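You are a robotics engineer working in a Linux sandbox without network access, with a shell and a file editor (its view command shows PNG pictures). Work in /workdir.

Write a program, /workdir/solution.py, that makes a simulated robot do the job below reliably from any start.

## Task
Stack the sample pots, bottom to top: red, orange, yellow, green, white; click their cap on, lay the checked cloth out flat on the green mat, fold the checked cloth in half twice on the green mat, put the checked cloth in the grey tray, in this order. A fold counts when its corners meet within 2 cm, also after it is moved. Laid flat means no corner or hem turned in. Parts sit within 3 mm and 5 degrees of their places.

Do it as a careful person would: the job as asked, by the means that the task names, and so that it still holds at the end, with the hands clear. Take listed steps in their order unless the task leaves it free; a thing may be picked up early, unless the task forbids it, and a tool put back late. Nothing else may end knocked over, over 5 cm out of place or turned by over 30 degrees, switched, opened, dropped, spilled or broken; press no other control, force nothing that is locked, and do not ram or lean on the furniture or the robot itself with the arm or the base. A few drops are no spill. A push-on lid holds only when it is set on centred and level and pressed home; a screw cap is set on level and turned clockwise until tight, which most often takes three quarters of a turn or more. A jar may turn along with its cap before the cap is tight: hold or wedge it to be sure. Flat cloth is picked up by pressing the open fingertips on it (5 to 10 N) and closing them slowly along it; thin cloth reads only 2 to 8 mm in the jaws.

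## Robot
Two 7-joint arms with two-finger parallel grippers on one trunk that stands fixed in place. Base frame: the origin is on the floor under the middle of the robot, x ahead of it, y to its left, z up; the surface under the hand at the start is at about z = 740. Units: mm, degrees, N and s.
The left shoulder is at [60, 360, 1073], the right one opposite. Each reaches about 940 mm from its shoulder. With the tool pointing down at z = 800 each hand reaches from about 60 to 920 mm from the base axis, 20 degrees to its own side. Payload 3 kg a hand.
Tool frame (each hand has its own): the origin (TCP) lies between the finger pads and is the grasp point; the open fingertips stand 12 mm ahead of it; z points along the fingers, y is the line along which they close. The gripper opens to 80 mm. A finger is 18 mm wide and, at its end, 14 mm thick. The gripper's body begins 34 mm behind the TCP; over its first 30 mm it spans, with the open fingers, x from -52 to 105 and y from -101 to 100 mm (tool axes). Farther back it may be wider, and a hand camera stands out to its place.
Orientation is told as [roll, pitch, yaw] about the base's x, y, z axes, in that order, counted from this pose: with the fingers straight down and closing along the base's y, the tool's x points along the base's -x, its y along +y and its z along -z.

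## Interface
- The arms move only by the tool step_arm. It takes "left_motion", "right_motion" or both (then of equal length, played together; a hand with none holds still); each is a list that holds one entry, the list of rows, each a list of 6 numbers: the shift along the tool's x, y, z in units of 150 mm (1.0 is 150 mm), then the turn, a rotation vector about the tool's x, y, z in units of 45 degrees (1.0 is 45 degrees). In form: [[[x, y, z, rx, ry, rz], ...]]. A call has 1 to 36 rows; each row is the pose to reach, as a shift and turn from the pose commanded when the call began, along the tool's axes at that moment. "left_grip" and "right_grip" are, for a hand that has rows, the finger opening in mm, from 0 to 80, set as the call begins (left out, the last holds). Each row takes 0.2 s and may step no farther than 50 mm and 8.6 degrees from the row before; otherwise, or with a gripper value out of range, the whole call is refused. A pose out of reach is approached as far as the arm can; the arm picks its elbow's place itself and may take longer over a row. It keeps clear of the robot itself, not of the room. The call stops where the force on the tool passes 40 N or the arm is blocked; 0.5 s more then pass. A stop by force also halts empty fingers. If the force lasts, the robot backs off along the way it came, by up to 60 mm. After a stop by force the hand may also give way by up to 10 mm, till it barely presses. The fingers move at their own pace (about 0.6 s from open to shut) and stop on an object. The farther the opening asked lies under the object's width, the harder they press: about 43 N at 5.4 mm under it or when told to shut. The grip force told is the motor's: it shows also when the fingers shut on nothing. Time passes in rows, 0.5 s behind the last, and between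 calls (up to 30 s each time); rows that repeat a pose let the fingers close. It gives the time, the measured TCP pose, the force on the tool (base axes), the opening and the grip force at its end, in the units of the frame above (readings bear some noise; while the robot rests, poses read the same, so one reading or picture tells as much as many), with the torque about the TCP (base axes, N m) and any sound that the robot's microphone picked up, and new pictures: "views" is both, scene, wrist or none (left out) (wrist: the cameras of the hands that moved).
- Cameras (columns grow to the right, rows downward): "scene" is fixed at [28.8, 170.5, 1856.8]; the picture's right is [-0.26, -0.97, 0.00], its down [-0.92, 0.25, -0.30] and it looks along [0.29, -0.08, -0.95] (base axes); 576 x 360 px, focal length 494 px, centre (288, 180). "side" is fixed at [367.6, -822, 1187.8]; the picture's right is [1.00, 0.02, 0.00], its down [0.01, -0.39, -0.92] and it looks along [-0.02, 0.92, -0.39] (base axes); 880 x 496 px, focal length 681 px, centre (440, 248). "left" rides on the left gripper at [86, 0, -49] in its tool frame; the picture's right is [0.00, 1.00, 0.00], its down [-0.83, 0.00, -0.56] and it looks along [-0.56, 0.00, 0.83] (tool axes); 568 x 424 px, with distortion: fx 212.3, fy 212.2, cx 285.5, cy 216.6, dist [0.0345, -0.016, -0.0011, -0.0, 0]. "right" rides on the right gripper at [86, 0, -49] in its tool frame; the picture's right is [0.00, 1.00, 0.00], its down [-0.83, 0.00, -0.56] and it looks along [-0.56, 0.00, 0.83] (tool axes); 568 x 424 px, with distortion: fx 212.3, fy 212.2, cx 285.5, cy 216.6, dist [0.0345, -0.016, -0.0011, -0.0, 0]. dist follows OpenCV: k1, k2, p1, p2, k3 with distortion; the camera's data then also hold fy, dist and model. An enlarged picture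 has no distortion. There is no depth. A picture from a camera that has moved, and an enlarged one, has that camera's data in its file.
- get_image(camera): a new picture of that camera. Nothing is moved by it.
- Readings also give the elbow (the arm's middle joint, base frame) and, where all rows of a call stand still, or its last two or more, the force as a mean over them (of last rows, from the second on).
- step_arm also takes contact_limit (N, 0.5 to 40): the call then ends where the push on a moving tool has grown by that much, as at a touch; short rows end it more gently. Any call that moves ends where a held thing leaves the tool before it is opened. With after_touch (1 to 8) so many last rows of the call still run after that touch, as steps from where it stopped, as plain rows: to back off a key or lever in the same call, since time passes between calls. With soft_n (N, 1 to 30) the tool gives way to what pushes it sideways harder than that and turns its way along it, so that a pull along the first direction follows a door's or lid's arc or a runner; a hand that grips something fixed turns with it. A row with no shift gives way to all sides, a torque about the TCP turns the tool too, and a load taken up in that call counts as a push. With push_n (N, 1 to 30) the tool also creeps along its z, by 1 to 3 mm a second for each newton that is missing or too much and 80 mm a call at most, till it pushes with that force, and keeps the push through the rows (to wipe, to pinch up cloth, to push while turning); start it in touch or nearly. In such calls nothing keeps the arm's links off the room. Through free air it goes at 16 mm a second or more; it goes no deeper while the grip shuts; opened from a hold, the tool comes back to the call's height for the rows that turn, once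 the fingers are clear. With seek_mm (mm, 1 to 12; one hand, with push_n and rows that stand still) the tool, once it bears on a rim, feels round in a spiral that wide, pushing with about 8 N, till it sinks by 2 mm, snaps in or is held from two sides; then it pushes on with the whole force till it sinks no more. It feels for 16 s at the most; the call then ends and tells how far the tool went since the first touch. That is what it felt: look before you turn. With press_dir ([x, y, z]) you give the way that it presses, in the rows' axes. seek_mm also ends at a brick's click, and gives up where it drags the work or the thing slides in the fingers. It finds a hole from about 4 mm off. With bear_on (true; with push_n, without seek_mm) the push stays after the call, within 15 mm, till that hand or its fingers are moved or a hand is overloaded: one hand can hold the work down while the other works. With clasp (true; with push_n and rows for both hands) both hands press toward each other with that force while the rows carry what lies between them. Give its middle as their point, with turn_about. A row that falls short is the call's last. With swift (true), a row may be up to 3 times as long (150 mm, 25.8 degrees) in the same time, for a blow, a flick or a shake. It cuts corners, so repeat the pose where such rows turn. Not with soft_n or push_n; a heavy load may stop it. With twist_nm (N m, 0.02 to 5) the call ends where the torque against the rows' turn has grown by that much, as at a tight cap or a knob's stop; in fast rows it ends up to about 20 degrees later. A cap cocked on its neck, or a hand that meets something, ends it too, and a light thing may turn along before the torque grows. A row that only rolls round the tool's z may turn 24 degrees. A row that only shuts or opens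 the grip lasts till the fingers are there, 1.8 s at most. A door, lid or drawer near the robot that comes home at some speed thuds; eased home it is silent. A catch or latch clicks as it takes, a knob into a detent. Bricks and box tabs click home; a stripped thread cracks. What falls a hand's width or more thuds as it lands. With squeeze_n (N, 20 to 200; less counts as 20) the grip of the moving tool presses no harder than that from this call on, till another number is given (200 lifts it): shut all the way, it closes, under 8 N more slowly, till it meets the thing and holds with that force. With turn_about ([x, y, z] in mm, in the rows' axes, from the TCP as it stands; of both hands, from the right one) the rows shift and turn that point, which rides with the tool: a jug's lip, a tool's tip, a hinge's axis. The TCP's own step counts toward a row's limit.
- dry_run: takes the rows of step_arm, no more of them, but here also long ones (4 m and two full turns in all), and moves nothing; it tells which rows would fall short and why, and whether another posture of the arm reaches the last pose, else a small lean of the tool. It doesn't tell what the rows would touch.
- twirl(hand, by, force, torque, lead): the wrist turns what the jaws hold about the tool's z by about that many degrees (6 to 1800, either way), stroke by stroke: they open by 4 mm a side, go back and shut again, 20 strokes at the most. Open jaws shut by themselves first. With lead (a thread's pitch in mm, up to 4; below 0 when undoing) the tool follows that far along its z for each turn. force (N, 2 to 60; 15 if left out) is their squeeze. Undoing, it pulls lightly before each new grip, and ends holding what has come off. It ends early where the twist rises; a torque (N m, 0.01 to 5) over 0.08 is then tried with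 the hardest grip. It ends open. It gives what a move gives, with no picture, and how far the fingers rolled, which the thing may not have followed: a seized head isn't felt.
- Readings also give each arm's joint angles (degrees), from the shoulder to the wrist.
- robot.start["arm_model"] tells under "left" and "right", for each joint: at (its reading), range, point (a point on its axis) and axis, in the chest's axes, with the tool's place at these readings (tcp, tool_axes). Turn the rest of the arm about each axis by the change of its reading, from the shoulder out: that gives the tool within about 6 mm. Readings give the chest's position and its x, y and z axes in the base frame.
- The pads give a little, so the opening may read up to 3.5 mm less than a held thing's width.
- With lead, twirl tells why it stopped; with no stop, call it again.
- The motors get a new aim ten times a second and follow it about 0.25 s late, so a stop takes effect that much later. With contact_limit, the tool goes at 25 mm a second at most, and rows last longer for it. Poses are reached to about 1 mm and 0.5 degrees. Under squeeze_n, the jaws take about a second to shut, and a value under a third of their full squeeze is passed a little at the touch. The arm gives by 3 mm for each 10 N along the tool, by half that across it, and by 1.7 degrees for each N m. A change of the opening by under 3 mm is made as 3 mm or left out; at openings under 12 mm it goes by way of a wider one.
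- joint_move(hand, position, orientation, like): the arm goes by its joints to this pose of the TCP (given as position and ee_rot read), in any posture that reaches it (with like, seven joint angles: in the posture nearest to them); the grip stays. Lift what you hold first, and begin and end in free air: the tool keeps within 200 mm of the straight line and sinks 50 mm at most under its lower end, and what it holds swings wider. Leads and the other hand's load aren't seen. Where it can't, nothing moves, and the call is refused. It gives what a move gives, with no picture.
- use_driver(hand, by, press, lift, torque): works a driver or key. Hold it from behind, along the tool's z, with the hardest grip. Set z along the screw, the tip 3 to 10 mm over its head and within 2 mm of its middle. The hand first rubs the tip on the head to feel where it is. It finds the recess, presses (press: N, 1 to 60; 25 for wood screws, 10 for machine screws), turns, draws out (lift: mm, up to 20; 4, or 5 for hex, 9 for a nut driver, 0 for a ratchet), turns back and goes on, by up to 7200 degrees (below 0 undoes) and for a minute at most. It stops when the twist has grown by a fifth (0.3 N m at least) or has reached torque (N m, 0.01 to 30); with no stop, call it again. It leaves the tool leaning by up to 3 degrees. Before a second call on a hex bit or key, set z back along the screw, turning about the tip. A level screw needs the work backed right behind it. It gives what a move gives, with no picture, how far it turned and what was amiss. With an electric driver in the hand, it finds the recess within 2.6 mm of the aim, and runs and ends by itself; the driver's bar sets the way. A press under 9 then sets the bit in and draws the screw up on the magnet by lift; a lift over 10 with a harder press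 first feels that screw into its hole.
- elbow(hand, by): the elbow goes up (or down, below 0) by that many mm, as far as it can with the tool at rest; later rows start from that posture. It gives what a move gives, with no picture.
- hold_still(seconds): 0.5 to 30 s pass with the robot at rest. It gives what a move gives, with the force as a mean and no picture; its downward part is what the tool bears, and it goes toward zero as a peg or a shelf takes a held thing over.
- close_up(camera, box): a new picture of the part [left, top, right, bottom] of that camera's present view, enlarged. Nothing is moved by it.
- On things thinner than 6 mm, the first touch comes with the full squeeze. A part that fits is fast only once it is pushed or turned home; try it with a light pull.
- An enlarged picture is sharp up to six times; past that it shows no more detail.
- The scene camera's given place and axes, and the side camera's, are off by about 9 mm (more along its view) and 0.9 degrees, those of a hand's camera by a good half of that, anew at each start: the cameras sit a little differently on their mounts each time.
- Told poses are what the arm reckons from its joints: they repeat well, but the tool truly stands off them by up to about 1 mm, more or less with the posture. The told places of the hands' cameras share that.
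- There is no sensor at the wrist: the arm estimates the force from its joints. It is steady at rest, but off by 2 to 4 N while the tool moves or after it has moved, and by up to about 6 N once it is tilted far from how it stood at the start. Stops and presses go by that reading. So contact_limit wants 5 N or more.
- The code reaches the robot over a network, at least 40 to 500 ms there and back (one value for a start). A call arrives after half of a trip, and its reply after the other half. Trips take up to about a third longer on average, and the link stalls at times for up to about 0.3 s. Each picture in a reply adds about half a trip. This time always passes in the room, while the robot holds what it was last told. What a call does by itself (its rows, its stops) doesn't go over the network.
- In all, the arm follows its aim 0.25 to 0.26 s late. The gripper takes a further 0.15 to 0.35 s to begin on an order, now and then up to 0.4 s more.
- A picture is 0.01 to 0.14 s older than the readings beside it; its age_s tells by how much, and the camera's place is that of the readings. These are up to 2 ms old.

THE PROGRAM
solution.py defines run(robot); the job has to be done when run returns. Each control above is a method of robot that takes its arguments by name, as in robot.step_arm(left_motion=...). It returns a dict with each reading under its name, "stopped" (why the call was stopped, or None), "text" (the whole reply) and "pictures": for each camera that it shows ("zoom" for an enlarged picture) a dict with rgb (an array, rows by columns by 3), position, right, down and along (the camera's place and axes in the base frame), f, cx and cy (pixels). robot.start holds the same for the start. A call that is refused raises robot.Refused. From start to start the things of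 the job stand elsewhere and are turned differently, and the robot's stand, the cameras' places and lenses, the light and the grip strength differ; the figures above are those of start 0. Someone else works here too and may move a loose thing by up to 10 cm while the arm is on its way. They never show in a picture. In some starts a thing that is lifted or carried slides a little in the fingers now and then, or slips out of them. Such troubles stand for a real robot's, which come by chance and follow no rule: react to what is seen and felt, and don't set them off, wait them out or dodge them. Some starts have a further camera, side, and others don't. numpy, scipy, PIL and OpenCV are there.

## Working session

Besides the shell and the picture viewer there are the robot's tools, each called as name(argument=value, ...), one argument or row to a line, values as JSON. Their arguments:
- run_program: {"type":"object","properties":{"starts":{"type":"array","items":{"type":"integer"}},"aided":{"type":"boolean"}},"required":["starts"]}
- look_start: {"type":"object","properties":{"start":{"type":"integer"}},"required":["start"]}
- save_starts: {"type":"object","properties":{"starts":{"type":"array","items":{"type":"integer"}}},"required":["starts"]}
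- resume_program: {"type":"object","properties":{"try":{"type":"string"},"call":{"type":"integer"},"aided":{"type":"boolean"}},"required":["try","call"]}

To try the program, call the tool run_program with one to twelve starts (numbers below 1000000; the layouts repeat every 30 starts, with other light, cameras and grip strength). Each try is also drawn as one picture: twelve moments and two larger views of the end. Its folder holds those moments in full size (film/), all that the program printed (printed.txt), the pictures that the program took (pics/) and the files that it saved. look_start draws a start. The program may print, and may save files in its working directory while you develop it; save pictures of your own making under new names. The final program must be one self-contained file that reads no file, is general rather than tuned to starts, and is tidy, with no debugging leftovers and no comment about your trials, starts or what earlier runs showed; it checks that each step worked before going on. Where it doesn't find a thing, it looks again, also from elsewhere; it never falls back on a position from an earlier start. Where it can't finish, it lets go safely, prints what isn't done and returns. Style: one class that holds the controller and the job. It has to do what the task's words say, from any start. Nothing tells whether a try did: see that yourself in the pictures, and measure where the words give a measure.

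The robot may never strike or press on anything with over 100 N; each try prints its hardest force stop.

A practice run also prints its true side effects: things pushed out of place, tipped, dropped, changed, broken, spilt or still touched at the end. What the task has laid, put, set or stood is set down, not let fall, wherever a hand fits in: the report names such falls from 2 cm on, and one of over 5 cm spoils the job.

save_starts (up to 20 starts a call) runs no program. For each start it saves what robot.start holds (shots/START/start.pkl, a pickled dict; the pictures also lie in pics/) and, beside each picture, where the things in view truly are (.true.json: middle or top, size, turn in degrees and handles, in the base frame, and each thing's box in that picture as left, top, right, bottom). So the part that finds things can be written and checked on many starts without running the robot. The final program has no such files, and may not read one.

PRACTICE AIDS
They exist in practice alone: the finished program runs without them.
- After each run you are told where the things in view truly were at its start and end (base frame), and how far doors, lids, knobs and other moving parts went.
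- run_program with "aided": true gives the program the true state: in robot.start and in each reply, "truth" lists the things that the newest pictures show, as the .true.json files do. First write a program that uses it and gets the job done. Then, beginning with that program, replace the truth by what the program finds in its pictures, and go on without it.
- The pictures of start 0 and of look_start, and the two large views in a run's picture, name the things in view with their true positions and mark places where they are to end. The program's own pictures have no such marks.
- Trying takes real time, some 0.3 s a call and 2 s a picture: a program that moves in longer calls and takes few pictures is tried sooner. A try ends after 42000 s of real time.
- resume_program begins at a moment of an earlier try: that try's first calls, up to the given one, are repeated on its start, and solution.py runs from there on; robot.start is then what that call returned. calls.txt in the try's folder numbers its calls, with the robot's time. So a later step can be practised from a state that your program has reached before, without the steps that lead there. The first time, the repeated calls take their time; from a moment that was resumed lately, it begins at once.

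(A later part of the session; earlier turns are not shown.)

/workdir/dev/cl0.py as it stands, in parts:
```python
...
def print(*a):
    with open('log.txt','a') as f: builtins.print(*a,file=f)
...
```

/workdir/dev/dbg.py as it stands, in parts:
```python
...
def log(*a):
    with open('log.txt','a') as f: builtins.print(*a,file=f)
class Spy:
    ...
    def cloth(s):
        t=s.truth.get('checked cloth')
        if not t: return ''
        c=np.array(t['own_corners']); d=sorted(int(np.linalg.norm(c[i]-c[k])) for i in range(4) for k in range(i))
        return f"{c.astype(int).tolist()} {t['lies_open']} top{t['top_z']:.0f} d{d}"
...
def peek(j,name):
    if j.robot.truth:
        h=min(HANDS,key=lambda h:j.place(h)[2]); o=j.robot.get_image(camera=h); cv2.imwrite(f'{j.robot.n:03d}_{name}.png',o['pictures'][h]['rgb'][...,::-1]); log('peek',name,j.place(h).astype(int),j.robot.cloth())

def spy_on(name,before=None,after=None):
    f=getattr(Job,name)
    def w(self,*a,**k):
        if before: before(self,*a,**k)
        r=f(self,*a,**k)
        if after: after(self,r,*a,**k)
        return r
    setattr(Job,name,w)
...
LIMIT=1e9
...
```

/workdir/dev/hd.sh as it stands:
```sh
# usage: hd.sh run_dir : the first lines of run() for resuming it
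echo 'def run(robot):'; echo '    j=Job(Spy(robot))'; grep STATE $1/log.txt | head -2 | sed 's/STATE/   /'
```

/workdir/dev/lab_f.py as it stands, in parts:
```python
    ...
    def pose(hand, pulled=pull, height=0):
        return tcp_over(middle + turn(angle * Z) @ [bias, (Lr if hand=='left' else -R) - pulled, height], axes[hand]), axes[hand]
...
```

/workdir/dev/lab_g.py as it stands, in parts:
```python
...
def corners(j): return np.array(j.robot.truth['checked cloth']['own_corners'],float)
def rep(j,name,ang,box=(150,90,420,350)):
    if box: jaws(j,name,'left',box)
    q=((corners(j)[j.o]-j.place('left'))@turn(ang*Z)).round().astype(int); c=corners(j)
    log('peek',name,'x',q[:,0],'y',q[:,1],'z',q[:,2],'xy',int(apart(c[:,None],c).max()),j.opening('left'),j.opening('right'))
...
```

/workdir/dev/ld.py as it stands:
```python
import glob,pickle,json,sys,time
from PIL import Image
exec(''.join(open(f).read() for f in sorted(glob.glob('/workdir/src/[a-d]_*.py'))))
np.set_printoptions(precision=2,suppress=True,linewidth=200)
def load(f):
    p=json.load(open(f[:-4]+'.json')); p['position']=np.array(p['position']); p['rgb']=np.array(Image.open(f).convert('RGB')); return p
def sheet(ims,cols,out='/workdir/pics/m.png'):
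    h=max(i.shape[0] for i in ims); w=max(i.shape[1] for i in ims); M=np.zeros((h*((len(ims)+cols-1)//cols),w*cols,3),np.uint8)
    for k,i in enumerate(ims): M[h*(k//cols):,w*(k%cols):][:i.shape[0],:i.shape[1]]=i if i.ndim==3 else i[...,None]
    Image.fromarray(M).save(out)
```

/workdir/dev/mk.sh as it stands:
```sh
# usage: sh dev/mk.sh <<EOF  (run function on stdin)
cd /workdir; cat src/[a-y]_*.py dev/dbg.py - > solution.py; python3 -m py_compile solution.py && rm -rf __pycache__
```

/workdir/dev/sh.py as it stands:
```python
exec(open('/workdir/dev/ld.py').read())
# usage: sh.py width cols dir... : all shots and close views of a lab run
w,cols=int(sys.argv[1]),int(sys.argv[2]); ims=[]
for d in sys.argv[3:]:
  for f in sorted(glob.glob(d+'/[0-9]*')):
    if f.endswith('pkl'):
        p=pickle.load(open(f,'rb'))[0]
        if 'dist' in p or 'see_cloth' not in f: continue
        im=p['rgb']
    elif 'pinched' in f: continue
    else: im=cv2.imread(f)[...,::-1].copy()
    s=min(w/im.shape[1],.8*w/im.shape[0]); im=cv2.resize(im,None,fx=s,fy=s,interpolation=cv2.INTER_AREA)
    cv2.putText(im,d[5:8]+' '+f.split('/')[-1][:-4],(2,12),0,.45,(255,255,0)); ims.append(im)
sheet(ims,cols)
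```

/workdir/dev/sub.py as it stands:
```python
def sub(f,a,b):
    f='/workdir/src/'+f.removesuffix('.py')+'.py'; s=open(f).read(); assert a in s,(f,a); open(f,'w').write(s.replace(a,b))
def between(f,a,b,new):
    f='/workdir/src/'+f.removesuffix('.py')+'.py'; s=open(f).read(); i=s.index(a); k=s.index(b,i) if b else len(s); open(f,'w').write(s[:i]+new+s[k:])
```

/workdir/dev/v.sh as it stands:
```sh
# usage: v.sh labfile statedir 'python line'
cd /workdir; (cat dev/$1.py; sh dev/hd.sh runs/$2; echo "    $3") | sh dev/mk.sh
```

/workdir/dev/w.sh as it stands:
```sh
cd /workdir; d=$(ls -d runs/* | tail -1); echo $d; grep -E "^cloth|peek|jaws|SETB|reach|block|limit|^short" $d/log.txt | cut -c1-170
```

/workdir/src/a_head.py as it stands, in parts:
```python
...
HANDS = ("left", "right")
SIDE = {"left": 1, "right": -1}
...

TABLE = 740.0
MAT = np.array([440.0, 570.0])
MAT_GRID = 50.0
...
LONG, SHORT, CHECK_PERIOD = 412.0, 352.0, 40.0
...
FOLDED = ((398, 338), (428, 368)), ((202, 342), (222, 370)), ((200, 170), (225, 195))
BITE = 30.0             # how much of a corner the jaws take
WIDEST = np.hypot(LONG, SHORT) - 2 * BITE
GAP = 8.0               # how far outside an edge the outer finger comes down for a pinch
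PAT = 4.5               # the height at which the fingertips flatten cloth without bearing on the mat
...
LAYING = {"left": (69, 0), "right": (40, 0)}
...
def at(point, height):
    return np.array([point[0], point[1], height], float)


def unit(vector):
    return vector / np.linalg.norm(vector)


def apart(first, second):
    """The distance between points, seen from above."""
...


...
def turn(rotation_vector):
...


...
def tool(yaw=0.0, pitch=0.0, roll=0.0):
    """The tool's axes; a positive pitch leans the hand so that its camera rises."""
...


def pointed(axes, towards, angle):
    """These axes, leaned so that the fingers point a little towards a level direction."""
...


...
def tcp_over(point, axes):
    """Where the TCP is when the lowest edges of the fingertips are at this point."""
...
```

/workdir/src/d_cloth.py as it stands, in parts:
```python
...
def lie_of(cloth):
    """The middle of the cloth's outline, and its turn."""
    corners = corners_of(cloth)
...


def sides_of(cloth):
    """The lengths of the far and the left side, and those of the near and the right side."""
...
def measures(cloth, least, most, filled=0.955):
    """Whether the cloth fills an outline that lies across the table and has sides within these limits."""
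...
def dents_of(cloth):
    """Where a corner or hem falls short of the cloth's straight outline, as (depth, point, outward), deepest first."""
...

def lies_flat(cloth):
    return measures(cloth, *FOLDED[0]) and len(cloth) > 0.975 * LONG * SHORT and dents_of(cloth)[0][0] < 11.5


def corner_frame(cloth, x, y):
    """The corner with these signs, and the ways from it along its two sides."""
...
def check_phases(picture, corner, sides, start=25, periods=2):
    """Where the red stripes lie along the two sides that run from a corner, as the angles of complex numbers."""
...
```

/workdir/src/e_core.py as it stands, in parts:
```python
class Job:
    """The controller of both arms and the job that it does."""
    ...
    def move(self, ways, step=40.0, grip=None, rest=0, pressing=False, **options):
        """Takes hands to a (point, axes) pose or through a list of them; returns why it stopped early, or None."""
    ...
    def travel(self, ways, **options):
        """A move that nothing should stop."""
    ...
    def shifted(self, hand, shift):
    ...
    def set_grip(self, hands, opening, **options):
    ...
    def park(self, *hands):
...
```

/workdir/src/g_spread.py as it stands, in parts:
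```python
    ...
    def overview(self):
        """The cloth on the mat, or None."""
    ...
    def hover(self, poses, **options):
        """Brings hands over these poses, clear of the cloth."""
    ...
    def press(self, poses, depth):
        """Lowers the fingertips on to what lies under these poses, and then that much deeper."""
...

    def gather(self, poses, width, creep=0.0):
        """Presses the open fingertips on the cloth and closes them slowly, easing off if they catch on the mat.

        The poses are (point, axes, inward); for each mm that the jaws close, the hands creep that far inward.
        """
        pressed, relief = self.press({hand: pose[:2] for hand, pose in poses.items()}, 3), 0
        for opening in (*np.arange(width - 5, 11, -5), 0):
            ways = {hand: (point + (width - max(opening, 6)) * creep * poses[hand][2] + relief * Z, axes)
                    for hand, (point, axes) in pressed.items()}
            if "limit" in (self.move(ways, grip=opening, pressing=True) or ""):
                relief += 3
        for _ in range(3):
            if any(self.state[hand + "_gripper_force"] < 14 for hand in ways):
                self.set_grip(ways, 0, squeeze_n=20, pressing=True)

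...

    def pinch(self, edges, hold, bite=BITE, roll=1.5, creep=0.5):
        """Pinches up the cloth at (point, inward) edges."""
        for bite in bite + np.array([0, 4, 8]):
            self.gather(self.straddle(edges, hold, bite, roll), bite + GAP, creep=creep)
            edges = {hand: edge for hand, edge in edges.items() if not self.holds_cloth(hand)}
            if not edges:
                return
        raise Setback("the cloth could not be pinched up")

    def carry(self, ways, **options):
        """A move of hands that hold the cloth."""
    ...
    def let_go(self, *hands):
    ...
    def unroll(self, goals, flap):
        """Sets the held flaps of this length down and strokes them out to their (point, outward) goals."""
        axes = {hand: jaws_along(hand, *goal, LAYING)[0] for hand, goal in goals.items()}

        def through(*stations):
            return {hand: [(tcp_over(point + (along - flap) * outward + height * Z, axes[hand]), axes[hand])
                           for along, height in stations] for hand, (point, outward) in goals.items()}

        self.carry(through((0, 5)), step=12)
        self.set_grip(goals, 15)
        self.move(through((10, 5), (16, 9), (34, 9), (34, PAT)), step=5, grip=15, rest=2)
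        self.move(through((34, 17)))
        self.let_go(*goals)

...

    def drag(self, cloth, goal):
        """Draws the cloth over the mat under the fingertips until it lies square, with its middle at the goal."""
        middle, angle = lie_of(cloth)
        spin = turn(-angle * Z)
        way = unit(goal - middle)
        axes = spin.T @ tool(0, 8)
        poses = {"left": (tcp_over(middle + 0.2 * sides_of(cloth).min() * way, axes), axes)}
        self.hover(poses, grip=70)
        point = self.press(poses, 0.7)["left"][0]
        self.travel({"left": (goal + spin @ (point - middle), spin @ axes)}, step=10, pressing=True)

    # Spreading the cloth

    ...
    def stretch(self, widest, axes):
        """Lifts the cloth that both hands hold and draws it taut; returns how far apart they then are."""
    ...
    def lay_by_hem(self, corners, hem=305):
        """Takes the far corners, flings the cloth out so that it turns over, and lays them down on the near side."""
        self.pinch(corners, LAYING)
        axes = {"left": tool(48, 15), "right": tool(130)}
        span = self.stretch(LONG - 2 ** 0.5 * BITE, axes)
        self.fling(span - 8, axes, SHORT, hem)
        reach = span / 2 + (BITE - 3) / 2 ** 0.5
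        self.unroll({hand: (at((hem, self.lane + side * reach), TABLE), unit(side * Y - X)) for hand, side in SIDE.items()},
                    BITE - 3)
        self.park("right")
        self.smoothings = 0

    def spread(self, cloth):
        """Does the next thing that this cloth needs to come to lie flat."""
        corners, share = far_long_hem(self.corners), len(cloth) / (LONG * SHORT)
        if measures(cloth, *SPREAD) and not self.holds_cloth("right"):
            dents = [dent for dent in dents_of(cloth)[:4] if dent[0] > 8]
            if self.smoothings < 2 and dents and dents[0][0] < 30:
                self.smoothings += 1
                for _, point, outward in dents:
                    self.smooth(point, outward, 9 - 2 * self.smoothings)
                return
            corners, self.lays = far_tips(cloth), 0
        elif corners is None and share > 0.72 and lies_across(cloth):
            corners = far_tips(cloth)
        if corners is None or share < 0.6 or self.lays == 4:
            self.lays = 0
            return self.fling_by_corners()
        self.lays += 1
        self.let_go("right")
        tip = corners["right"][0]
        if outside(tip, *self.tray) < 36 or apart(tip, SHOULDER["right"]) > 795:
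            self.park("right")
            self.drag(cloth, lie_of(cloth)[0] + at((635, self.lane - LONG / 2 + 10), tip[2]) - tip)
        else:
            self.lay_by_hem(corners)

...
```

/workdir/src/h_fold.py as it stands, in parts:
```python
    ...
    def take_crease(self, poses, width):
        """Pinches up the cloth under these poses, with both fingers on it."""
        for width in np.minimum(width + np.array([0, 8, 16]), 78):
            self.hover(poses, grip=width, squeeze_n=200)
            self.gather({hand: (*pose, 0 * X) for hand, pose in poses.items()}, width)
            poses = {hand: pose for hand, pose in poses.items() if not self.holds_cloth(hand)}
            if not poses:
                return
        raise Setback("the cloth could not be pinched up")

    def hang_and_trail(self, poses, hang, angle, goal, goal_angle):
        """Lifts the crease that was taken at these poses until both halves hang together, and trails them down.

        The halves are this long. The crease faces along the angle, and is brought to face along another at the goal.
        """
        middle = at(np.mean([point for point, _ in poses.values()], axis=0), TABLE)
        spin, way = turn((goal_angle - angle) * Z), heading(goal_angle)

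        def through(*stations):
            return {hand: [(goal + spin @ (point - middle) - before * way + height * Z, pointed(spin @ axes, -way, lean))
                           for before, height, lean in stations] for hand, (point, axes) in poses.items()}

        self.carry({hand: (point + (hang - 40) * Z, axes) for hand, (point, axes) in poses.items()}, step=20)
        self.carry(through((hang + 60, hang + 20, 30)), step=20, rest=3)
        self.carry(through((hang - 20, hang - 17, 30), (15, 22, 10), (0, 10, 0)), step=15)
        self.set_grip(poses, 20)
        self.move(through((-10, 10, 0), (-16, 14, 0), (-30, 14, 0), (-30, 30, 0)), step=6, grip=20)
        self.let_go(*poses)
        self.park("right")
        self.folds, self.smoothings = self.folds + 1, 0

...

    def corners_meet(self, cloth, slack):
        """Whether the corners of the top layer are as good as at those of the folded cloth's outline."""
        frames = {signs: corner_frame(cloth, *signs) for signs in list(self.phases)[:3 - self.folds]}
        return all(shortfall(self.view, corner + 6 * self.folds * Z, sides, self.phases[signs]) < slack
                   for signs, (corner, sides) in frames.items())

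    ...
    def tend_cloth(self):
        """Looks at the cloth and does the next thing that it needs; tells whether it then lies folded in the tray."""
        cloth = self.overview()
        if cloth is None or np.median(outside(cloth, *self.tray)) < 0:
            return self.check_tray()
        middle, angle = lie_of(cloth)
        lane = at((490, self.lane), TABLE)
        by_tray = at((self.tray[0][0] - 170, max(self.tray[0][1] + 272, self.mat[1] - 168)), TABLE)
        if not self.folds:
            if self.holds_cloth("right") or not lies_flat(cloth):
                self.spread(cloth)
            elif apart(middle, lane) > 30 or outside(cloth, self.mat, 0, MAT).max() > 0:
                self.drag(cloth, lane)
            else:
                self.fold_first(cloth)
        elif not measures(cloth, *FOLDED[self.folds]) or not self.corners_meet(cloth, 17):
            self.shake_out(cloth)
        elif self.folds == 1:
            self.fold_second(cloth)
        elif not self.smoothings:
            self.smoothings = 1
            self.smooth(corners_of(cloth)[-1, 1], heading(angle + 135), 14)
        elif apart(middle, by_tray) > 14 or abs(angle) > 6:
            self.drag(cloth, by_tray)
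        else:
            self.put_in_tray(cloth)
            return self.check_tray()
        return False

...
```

View /workdir/pics/m.png

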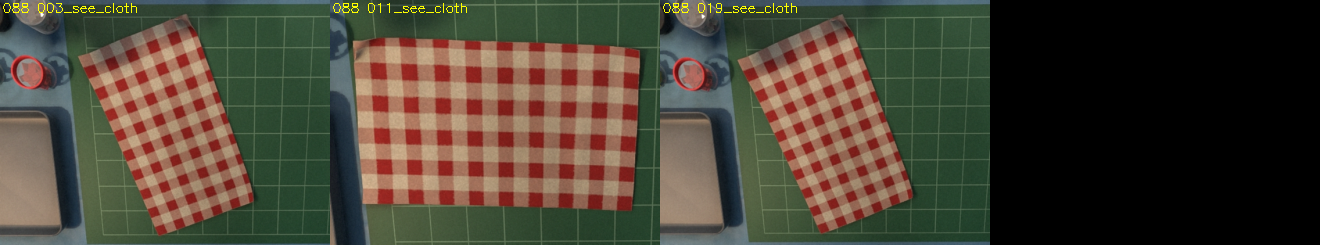

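```bash
cd /workdir; cp -r src src_081; cat > /tmp/e.py <<'EOF'
exec(open('dev/sub.py').read())
between('h_fold','    def hang_and_trail','    def corners_meet','''    def hang_and_trail(self, poses, hang, angle, goal):
        """Lifts the crease that was taken at these poses until both halves hang together, and lays them at the goal.

        The halves hang down this far, and the crease faces along the angle. They are drawn up over the table's near
        edge, so that no corner is set down on its tip and tucked under.
        """
        middle, spin = at(np.mean([point for point, _ in poses.values()], axis=0), TABLE), turn(-angle * Z)

        def through(*stations):
            return {hand: [(at((x, goal[1]), TABLE + height) + spin @ (point - middle), pointed(spin @ axes, -X, lean))
                           for x, height, lean in stations] for hand, (point, axes) in poses.items()}

        beyond = TABLE_EDGE - 25
        self.carry({hand: (point + (hang + 30) * Z, axes) for hand, (point, axes) in poses.items()}, step=20)
        self.carry(through((400, hang + 30, 25), (beyond, hang + 20, 45), (beyond, hang - 55, 45)), step=25, rest=2)
        self.carry(through((goal[0] - hang, hang - 55, 40), (goal[0], 20, 27)), step=15)
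        self.set_grip(poses, 22)
        self.move(through((goal[0] + 25, 45, 27)), step=5, grip=22)
        self.let_go(*poses)
        self.park("right")
        self.folds, self.smoothings = self.folds + 1, 0

    def fold_first(self, cloth):
        self.phases = {signs: check_phases(self.view, *corner_frame(cloth, *signs)) for signs in ((-1, 1), (1, 1))}
        middle, angle = lie_of(cloth)
        poses = {hand: (tcp_over(middle + turn(angle * Z) @ [SIDE[hand] * (SHORT / 2 - 16), 0, 0], tool()), tool(angle))
                 for hand in HANDS}
        goal = at((495, self.lane - 20), TABLE)
        self.take_crease(poses, 55)
        self.hang_and_trail(poses, LONG / 2 - 20, angle - 90, goal + (LONG / 4 - 30) * X)
        self.slide(goal, tool(), goal, tool(-70))

    def fold_second(self, cloth):
        """Both layers come up in a pinch only at their very edges, so the hands lean over to bear on those."""
        middle, angle = lie_of(cloth)
        half, poses = sides_of(cloth)[:, 0].mean() / 2, {}
        for hand, inset, pitch in (("left", 7.5, -15), ("right", 5.5, -7)):
            axes = tool(angle - 90 * SIDE[hand], pitch)
            poses[hand] = tcp_over(middle + turn(angle * Z) @ [-4, SIDE[hand] * (half - inset), 0], axes), axes
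        self.take_crease(poses, 70)
        self.hang_and_trail(poses, SHORT / 2 - 27, angle, at((490, self.by_tray[1]), TABLE))

    @property
    def by_tray(self):
        """Where the folded cloth lies before it goes into the tray."""
        return at((self.tray[0][0] - 170, max(self.tray[0][1] + 272, self.mat[1] - 168)), TABLE)

''')
sub('h_fold','''        by_tray = at((self.tray[0][0] - 170, max(self.tray[0][1] + 272, self.mat[1] - 168)), TABLE)\n''','')
sub('h_fold','apart(middle, by_tray)','apart(middle, self.by_tray)')
sub('h_fold','self.drag(cloth, by_tray)','self.drag(cloth, self.by_tray)')
sub('h_fold','at((490, self.by_tray[1]), TABLE)','at((490, max(self.by_tray[1], 150)), TABLE)')
sub('h_fold','for hand, pose in poses.items()}, width)','for hand, pose in poses.items()}, width, lift=0.12 * width)')
sub('a_head','TABLE = 740.0\n','TABLE, TABLE_EDGE = 740.0, 235.0\n')
between('g_spread','        spin = turn(-angle * Z)\n        way = unit(goal','    # Spreading the cloth','''        spin, ahead = turn(-angle * Z), 0.2 * sides_of(cloth).min() * unit(goal - middle)
        self.slide(middle + ahead, spin.T @ tool(0, 8), goal + spin @ ahead, tool(0, 8))

''')
sub('g_spread','    def drag(self','''    def slide(self, start, axes, end, end_axes):
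        """Bears lightly on the cloth with the left hand's fingertips, and takes it along over the mat."""
        poses = {"left": (tcp_over(start, axes), axes)}
        self.hover(poses, grip=76)
        height = self.press(poses, 0.7)["left"][0][2]
        self.travel({"left": (at(tcp_over(end, end_axes), height), end_axes)}, step=10, pressing=True)

    def drag(self''')
sub('g_spread','"""Draws the cloth over the mat under the fingertips until','"""Slides the cloth until')
between('g_spread','    def gather','        for _ in range(3):\n            if any(self.state','''    def gather(self, poses, width, creep=0.0, lift=0.0):
        """Presses the open fingertips on the cloth and closes them slowly, easing off if they catch on the mat.

        The poses are (point, axes, inward); for each mm that the jaws close, the hands creep that far inward.
        If the fingertips lift off before they shut, they leave no kink in the cloth.
        """
        pressed, relief = self.press({hand: pose[:2] for hand, pose in poses.items()}, 3), 0
        steps = [(opening, 0) for opening in np.arange(width - 5, max(11, 2.5 * lift), -5)]
        if lift:
            steps += [(steps[-1][0], lift), (14, lift)]
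        for opening, height in (*steps, (0, lift)):
            ways = {hand: (point + (width - max(opening, 6)) * creep * poses[hand][2] + (relief + height) * Z, axes)
                    for hand, (point, axes) in pressed.items()}
            if "limit" in (self.move(ways, grip=opening, pressing=True) or ""):
                relief += 3
''')
sub('g_spread','def pinch(self, edges, hold, bite=BITE, roll=1.5, creep=0.5):','def pinch(self, edges, hold, bite=BITE, roll=1.5, creep=0.5, lift=0.0):')
sub('g_spread','bite + GAP, creep=creep)','bite + GAP, creep, lift)')
sub('g_spread','self.pinch(corners, LAYING)','self.pinch(corners, LAYING, LAY_BITE, lift=LAY_LIFT)')
sub('g_spread','span = self.stretch(LONG - 2 ** 0.5 * BITE, axes)','span = self.stretch(LONG - 2 ** 0.5 * (LAY_BITE - LAY_LIFT), axes)')
sub('g_spread','reach = span / 2 + (BITE - 3) / 2 ** 0.5','reach = span / 2 + (LAY_BITE - LAY_LIFT - 3) / 2 ** 0.5')
sub('g_spread','                    BITE - 3)','                    LAY_BITE - 3)')
sub('g_spread','(34, 9), (34, PAT))','(flap + 7, 9), (flap + 7, PAT))')
sub('g_spread','through((34, 17))','through((flap + 7, 17))')
sub('a_head','WIDEST =','LAY_BITE, LAY_LIFT = 30.0, 0.0\nWIDEST =')
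sub('d_cloth','''def lies_flat(cloth):
    return measures(cloth, *FOLDED[0]) and len(cloth) > 0.975 * LONG * SHORT and dents_of(cloth)[0][0] < 11.5''','''def lies_flat(cloth, slack):
    return measures(cloth, *FOLDED[0]) and len(cloth) > 0.975 * LONG * SHORT and dents_of(cloth)[0][0] < slack''')
sub('h_fold','not lies_flat(cloth)','not lies_flat(cloth, 7.5 if self.smoothings < 2 else 11.5)')
sub('g_spread','if dent[0] > 8]','if dent[0] >= 7.5]')
EOF
python3 /tmp/e.py
cat >> dev/dbg.py <<'EOF'
spy_on('carry',after=lambda j,r,*a,**k:k.get('step')==25 and peek(j,'hang'))
EOF
cat > dev/r_two.py <<'EOF'
def run(robot):
    global LIMIT,LAY_BITE,LAY_LIFT; LIMIT=800
    if round(robot.start['left_position'][0]*10)%2: LAY_BITE,LAY_LIFT=44,4
    log('DO bite%d'%LAY_BITE)
    Job.stack_pots=Job.locate_tray
    Job(Spy(robot)).run()
EOF
echo > dev/lab_0.py; sh dev/v.sh lab_0 081_start153 'global LAY_BITE,LAY_LIFT; LAY_BITE,LAY_LIFT=44,4; j.lay_by_hem(far_tips(j.overview())); j.fold_first(j.overview()); j.fold_second(j.overview()); j.overview()'
```

```text
(no output)
```

resume_program(
  try="081_start153",
  call=104,
  aided=true,
)

```text
start 153: the program ran to its end; ended at 367 s after 101 calls; force stops 0; side effects: none; picture: runs/089_start153/film.png
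truly, at the start (base frame, mm): red sample pot middle [405.0, -154.0, 760.0], turned -146.0 degrees; orange sample pot middle [307.0, -307.0, 760.0], turned 158.0 degrees; yellow sample pot middle [388.0, -306.0, 760.0], turned -86.0 degrees; green sample pot middle [391.0, -233.0, 760.0], turned -90.0 degrees; white sample pot middle [314.0, -147.0, 760.0], turned 46.0 degrees; black pot cap middle [312.0, -230.0, 748.0], turned 179.0 degrees; checked cloth middle [459.0, 93.0, 766.0], its own corners [[442.0, 54.0, 741.0], [490.0, -5.0, 743.0], [411.0, 75.0, 766.0], [412.0, 249.0, 741.0]], 16% lying open; green mat top [498.0, 195.0, 740.0], turned -90.0 degrees; grey tray top [573.0, -245.0, 744.0], turned -90.0 degrees; grey tray middle [573.0, -245.0, 755.0], turned -90.0 degrees
truly, at the end (base frame, mm): red sample pot middle [405.0, -154.0, 760.0], turned -146.0 degrees; orange sample pot middle [307.0, -307.0, 760.0], turned 158.0 degrees; yellow sample pot middle [388.0, -306.0, 760.0], turned -86.0 degrees; green sample pot middle [391.0, -233.0, 760.0], turned -90.0 degrees; white sample pot middle [314.0, -147.0, 760.0], turned 46.0 degrees; black pot cap middle [312.0, -230.0, 748.0], turned 179.0 degrees; checked cloth middle [421.0, 147.0, 744.0], its own corners [[308.0, 219.0, 741.0], [340.0, 246.0, 741.0], [350.0, 253.0, 741.0], [334.0, 228.0, 761.0]], 28% lying open; green mat top [498.0, 195.0, 740.0], turned -90.0 degrees; grey tray top [573.0, -245.0, 744.0], turned -90.0 degrees; grey tray middle [573.0, -245.0, 755.0], turned -90.0 degrees
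```

```bash
cd /workdir; sh dev/w.sh; python3 dev/sh.py 330 4 runs/089_start153
```

```text
runs/089_start153
cloth 1.025 [421 411 357 359] 0.996 [10, 5, 4] [[649, 35, 742], [295, 33, 741], [291, 439, 747], [631, 443, 750]] 1.0 top750 d[340, 354, 406, 408, 530, 539]
cloth 1.02 [421 407 363 355] 0.993 [8, 7, 5] [[315, 42, 751], [663, 51, 743], [645, 465, 742], [301, 433, 751]] 0.99 top756 d[345, 348, 391, 414, 526, 536]
jaws 2.3 2.3
peek pinched [320 242 757] [[316, 53, 751], [667, 71, 742], [649, 446, 741], [306, 421, 752]] 0.92 top759 d[344, 351, 368, 375, 502, 515]
peek hang [210 387 882] [[227, 58, 684], [218, 399, 680], [200, 404, 687], [189, 58, 691]] 0.09 top883 d[19, 38, 341, 342, 346, 347]
cloth 0.524 [210 212 362 359] 0.995 [7, 6, 1] [[282, 261, 741], [607, 404, 741], [607, 403, 743], [294, 259, 756]] 0.51 top760 d[2, 19, 344, 345, 354, 355]
jaws 3.6 4.0
peek pinched [518 155 759] [[296, 257, 741], [576, 392, 742], [574, 392, 745], [309, 256, 756]] 0.44 top771 d[3, 19, 298, 299, 309, 310]
peek hang [210  57 846] [[207, 222, 658], [197, 247, 685], [210, 254, 693], [173, 233, 687]] 0.07 top857 d[16, 27, 38, 42, 46, 47]
cloth 0.286 [208 234 206 180] 0.967 [34, 2, 2] [[308, 219, 741], [340, 246, 741], [350, 253, 741], [334, 228, 761]] 0.28 top762 d[12, 27, 34, 35, 41, 54]
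```

View /workdir/pics/m.png

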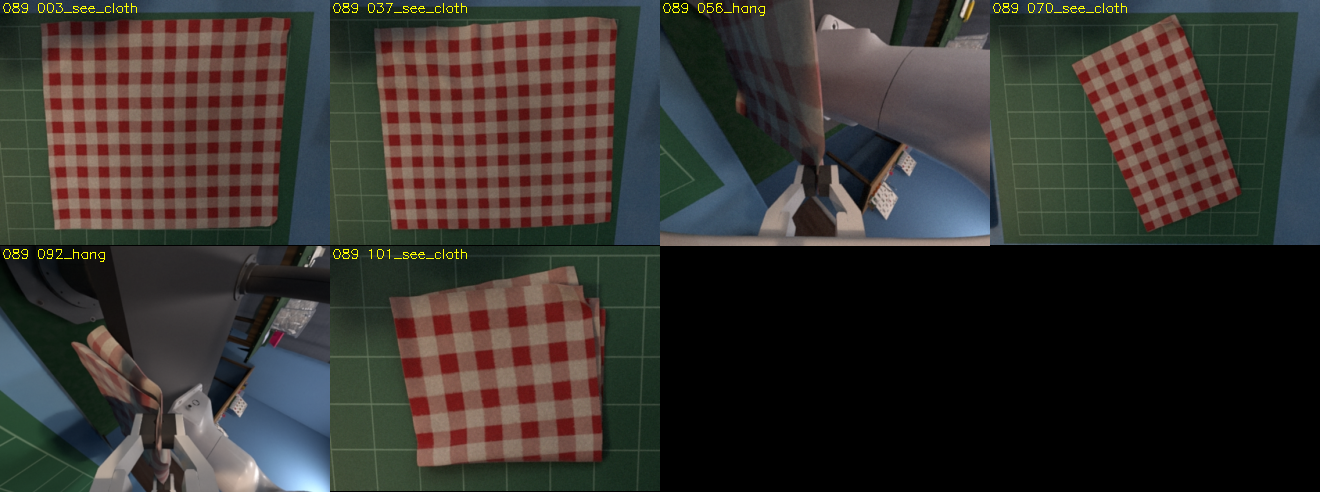

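```bash
cd /workdir; cat > dev/f3.py <<'EOF'
import sys,re,numpy as np
np.set_printoptions(linewidth=200)
C=lambda m:np.array(eval(re.search(r'\[\[.*\]\]',m).group(0)),float)
V=lambda s:np.array([float(v) for v in s.split()])
for d in sys.argv[1:]:
    L=open(d+'/log.txt').read().split('\n')
    for i,l in enumerate(L):
        if l.startswith('DO fold_second'):
            a=C(next(m for m in L[i::-1] if m.startswith('cloth')))
            far=sorted(np.argsort(-a[:,0])[:2],key=lambda k:-a[k,2]); near=sorted(np.argsort(a[:,0])[:2],key=lambda k:a[k,2]); o=far+near
            print(d[5:8],d[-3:],end=' '); P=None
            for m in L[i:]:
                g=re.search(r' l\[([^\]]*)\] \[([^\]]*)\]',m)
                if g:
                    p=V(g.group(1))
                    if P is None and m.split()[2].startswith('gather'):
                        P=p; t=np.radians(V(g.group(2))[2]+90); R=np.array([[np.cos(t),-np.sin(t)],[np.sin(t),np.cos(t)]])
                        q=((a[o,:2]-P[:2])@R).round().astype(int); print('L',abs(q[:,0]),'y',q[:,1],end=' ')
                if m.startswith('jaws'): print(m[5:],end=' ')
                if m.startswith('peek pinched'): print('drawn',abs((C(m)[o,:2]-a[o,:2])@R)[:,0].round().astype(int),end=' ')
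                if m.startswith('peek hang'): print('hang',(p[2]-C(m)[o,2]).round().astype(int),end=' ')
                if m.startswith('cloth'):
                    b=C(m)[o]; q=(b-b.mean(0)).round().astype(int); print('end',-q[:,0],q[:,1],'m',int(np.linalg.norm((b[:,None]-b)[...,:2],axis=-1).max()),end=''); break
            print()
EOF
python3 dev/f3.py runs/081_* runs/089_* | sed -E 's/ +/ /g; s/\[ /[/g'
```

```text
081 139 L [176 182 174 160] y [-3 9 3 -7] 7.0 4.1 drawn [30 30 25 32] end [-3 -10 22 -8] [2 14 -8 -6] m 38
081 150 L [178 174 172 168] y [-2 -3 6 1] 8.0 3.4 drawn [32 32 29 30] end [-4 4 3 -3] [1 -2 3 -3] m 8
081 151 L [179 176 175 173] y [10 1 5 7] 4.2 4.0 drawn [33 33 25 27] end [-14 -7 18 4] [13 2 -13 -1] m 41
081 152 L [179 183 165 174] y [8 5 2 3] 13.0 4.4 drawn [29 29 28 30] end [-6 14 -6 -4] [2 -11 3 7] m 25
081 152 L [180 183 173 164] y [3 5 4 1] 7.5 3.6 drawn [35 30 32 33] 
081 153 L [175 183 172 171] y [-1 3 4 8] 4.0 5.0 drawn [35 33 31 31] end [-17 4 13 -1] [-1 4 -8 6] m 30
081 154 L [180 178 175 162] y [7 3 5 -3] 4.0 3.4 drawn [34 33 25 28] end [-11 -4 20 -6] [9 1 -10 -1] m 36
081 156 L [175 181 173 145] y [2 1 7 -22] 4.0 4.6 drawn [33 27 32 31] end [-9 22 -4 -10] [7 -11 15 -11] m 36
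081 157 L [171 182 173 173] y [-1 7 8 1] 4.0 11.5 drawn [32 32 23 26] end [-26 -2 22 6] [-2 6 -5 2] m 47
081 158 L [178 179 173 168] y [4 7 7 4] 3.6 3.6 drawn [32 33 31 32] end [-14 -6 25 -4] [13 6 -22 3] m 52
081 158 L [178 177 174 167] y [-8 6 6 4] 10.4 5.8 drawn [30 30 31 32] end [-1 1 11 -11] [-20 5 1 13] m 34
081 159 L [181 168 174 168] y [8 -5 7 2] 5.1 3.8 drawn [32 31 32 31] end [-6 0 6 0] [8 2 -2 -8] m 15
081 160 L [180 185 157 171] y [4 3 -5 11] 4.0 4.0 drawn [33 33 33 34] end [4 12 -14 -2] [-2 -6 -4 12] m 27
081 160 L [169 181 158 171] y [0 3 -6 11] 4.0 3.8 drawn [33 32 31 32] end [-30 22 4 4] [-10 7 -4 8] m 53
089 153 L [180 181 174 164] y [6 7 5 -2] 3.6 4.0 drawn [35 33 11 13] hang [155 163 190 161] end [-17 -7 25 -1] [16 10 -18 -8] m 54
```

```bash
cd /workdir; cat >> dev/lab_g.py <<'EOF'
def slip(j):
    j.folds=1; cloth=j.overview(); a=corners(j)
    j.o=sorted(np.argsort(-a[:,0])[:2],key=lambda k:-a[k,2])+sorted(np.argsort(a[:,0])[:2],key=lambda k:a[k,2])
    middle, angle = lie_of(cloth)
    half, poses = sides_of(cloth)[:, 0].mean() / 2, {}
    for hand, inset, pitch in (("left", 7.5, -15), ("right", 5.5, -7)):
        axes = tool(angle - 90 * SIDE[hand], pitch)
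        poses[hand] = tcp_over(middle + turn(angle * Z) @ [-7, SIDE[hand] * (half - inset), 0], axes), axes
    j.hover(poses,grip=70,squeeze_n=200)
    j.travel({h:(p+35*Z,a) for h,(p,a) in poses.items()}); rep(j,'before',angle,(20,140,400,330))
    j.gather({h:(*p,0*X) for h,p in poses.items()},70); B=(225,235,345,365); rep(j,'gath',angle,B)
    for dz in (15,45,50,80):
        j.carry({h:j.shifted(h,dz*Z) for h in HANDS},step=15); rep(j,'up',angle,B)
        if dz==45: rep(j,'up',angle)
    rep(j,'all',angle)
EOF
sh dev/v.sh lab_g 081_start158 'slip(j)'
```

```text
(no output)
```

resume_program(
  try="081_start158",
  call=160,
  aided=true,
)

```text
start 158: the program ran to its end; ended at 368 s after 34 calls; force stops 0; side effects: checked cloth is still touched; picture: runs/090_start158/film.png
truly, at the start (base frame, mm): red sample pot middle [397.0, 17.0, 760.0], turned -23.0 degrees; orange sample pot middle [322.0, -185.0, 760.0], turned -80.0 degrees; yellow sample pot middle [404.0, -174.0, 760.0], turned 61.0 degrees; green sample pot middle [391.0, -77.0, 760.0], turned -114.0 degrees; white sample pot middle [302.0, 39.0, 760.0], turned -103.0 degrees; black pot cap middle [299.0, -55.0, 748.0], turned -153.0 degrees; checked cloth middle [486.0, 278.0, 764.0], its own corners [[459.0, 250.0, 741.0], [525.0, 181.0, 741.0], [432.0, 258.0, 772.0], [423.0, 429.0, 741.0]], 17% lying open; green mat top [498.0, 345.0, 740.0], turned -90.0 degrees; grey tray top [573.0, -95.0, 744.0], turned -90.0 degrees; grey tray middle [573.0, -95.0, 755.0], turned -90.0 degrees
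truly, at the end (base frame, mm): red sample pot middle [398.0, 15.0, 760.0], turned -24.0 degrees; orange sample pot middle [322.0, -185.0, 760.0], turned -80.0 degrees; yellow sample pot middle [404.0, -174.0, 760.0], turned 61.0 degrees; green sample pot middle [391.0, -77.0, 760.0], turned -114.0 degrees; white sample pot middle [302.0, 33.0, 760.0], turned -100.0 degrees; black pot cap middle [299.0, -55.0, 748.0], turned -153.0 degrees; checked cloth middle [490.0, 243.0, 864.0], its own corners [[450.0, 327.0, 774.0], [465.0, 329.0, 775.0], [474.0, 345.0, 792.0], [433.0, 318.0, 795.0]], 6% lying open; green mat top [498.0, 345.0, 740.0], turned -90.0 degrees; grey tray top [573.0, -95.0, 744.0], turned -90.0 degrees; grey tray middle [573.0, -95.0, 755.0], turned -90.0 degrees
```

```bash
cd /workdir; sh dev/w.sh; rm runs/090_start158/*.pkl; python3 dev/sh.py 330 4 runs/090_start158
```

```text
runs/090_start158
cloth 0.527 [211 213 359 364] 0.994 [9, 7, 7] [[295, 275, 745], [626, 397, 741], [626, 394, 752], [301, 274, 751]] 0.51 top753 d[8, 11, 346, 347, 351, 352]
peek before x [ 184  185 -168 -163] y [2 5 6 3] z [-37 -48 -44 -38] xy 352 70.4 70.2
peek gath x [ 145  147 -142 -136] y [6 7 7 4] z [ -5 -16 -13  -6] xy 288 4.1 4.2
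peek up x [ 141  146 -147 -142] y [6 7 7 3] z [-18 -28 -25 -18] xy 292 4.1 4.2
peek up x [ 117  122 -125 -119] y [6 7 5 3] z [-63 -73 -70 -63] xy 247 4.1 4.2
peek up x [ 117  122 -125 -119] y [6 7 5 3] z [-63 -73 -70 -63] xy 247 4.1 4.2
peek up x [ 63  68 -67 -63] y [10  9 12  8] z [-114 -123 -120 -116] xy 134 4.1 4.2
peek up x [ 21   7  -7 -23] y [10 -2  1  2] z [-152 -170 -170 -149] xy 45 4.1 4.2
peek all x [ 17   3  -9 -26] y [10 -3  1  2] z [-152 -169 -170 -149] xy 44 4.1 4.2
```

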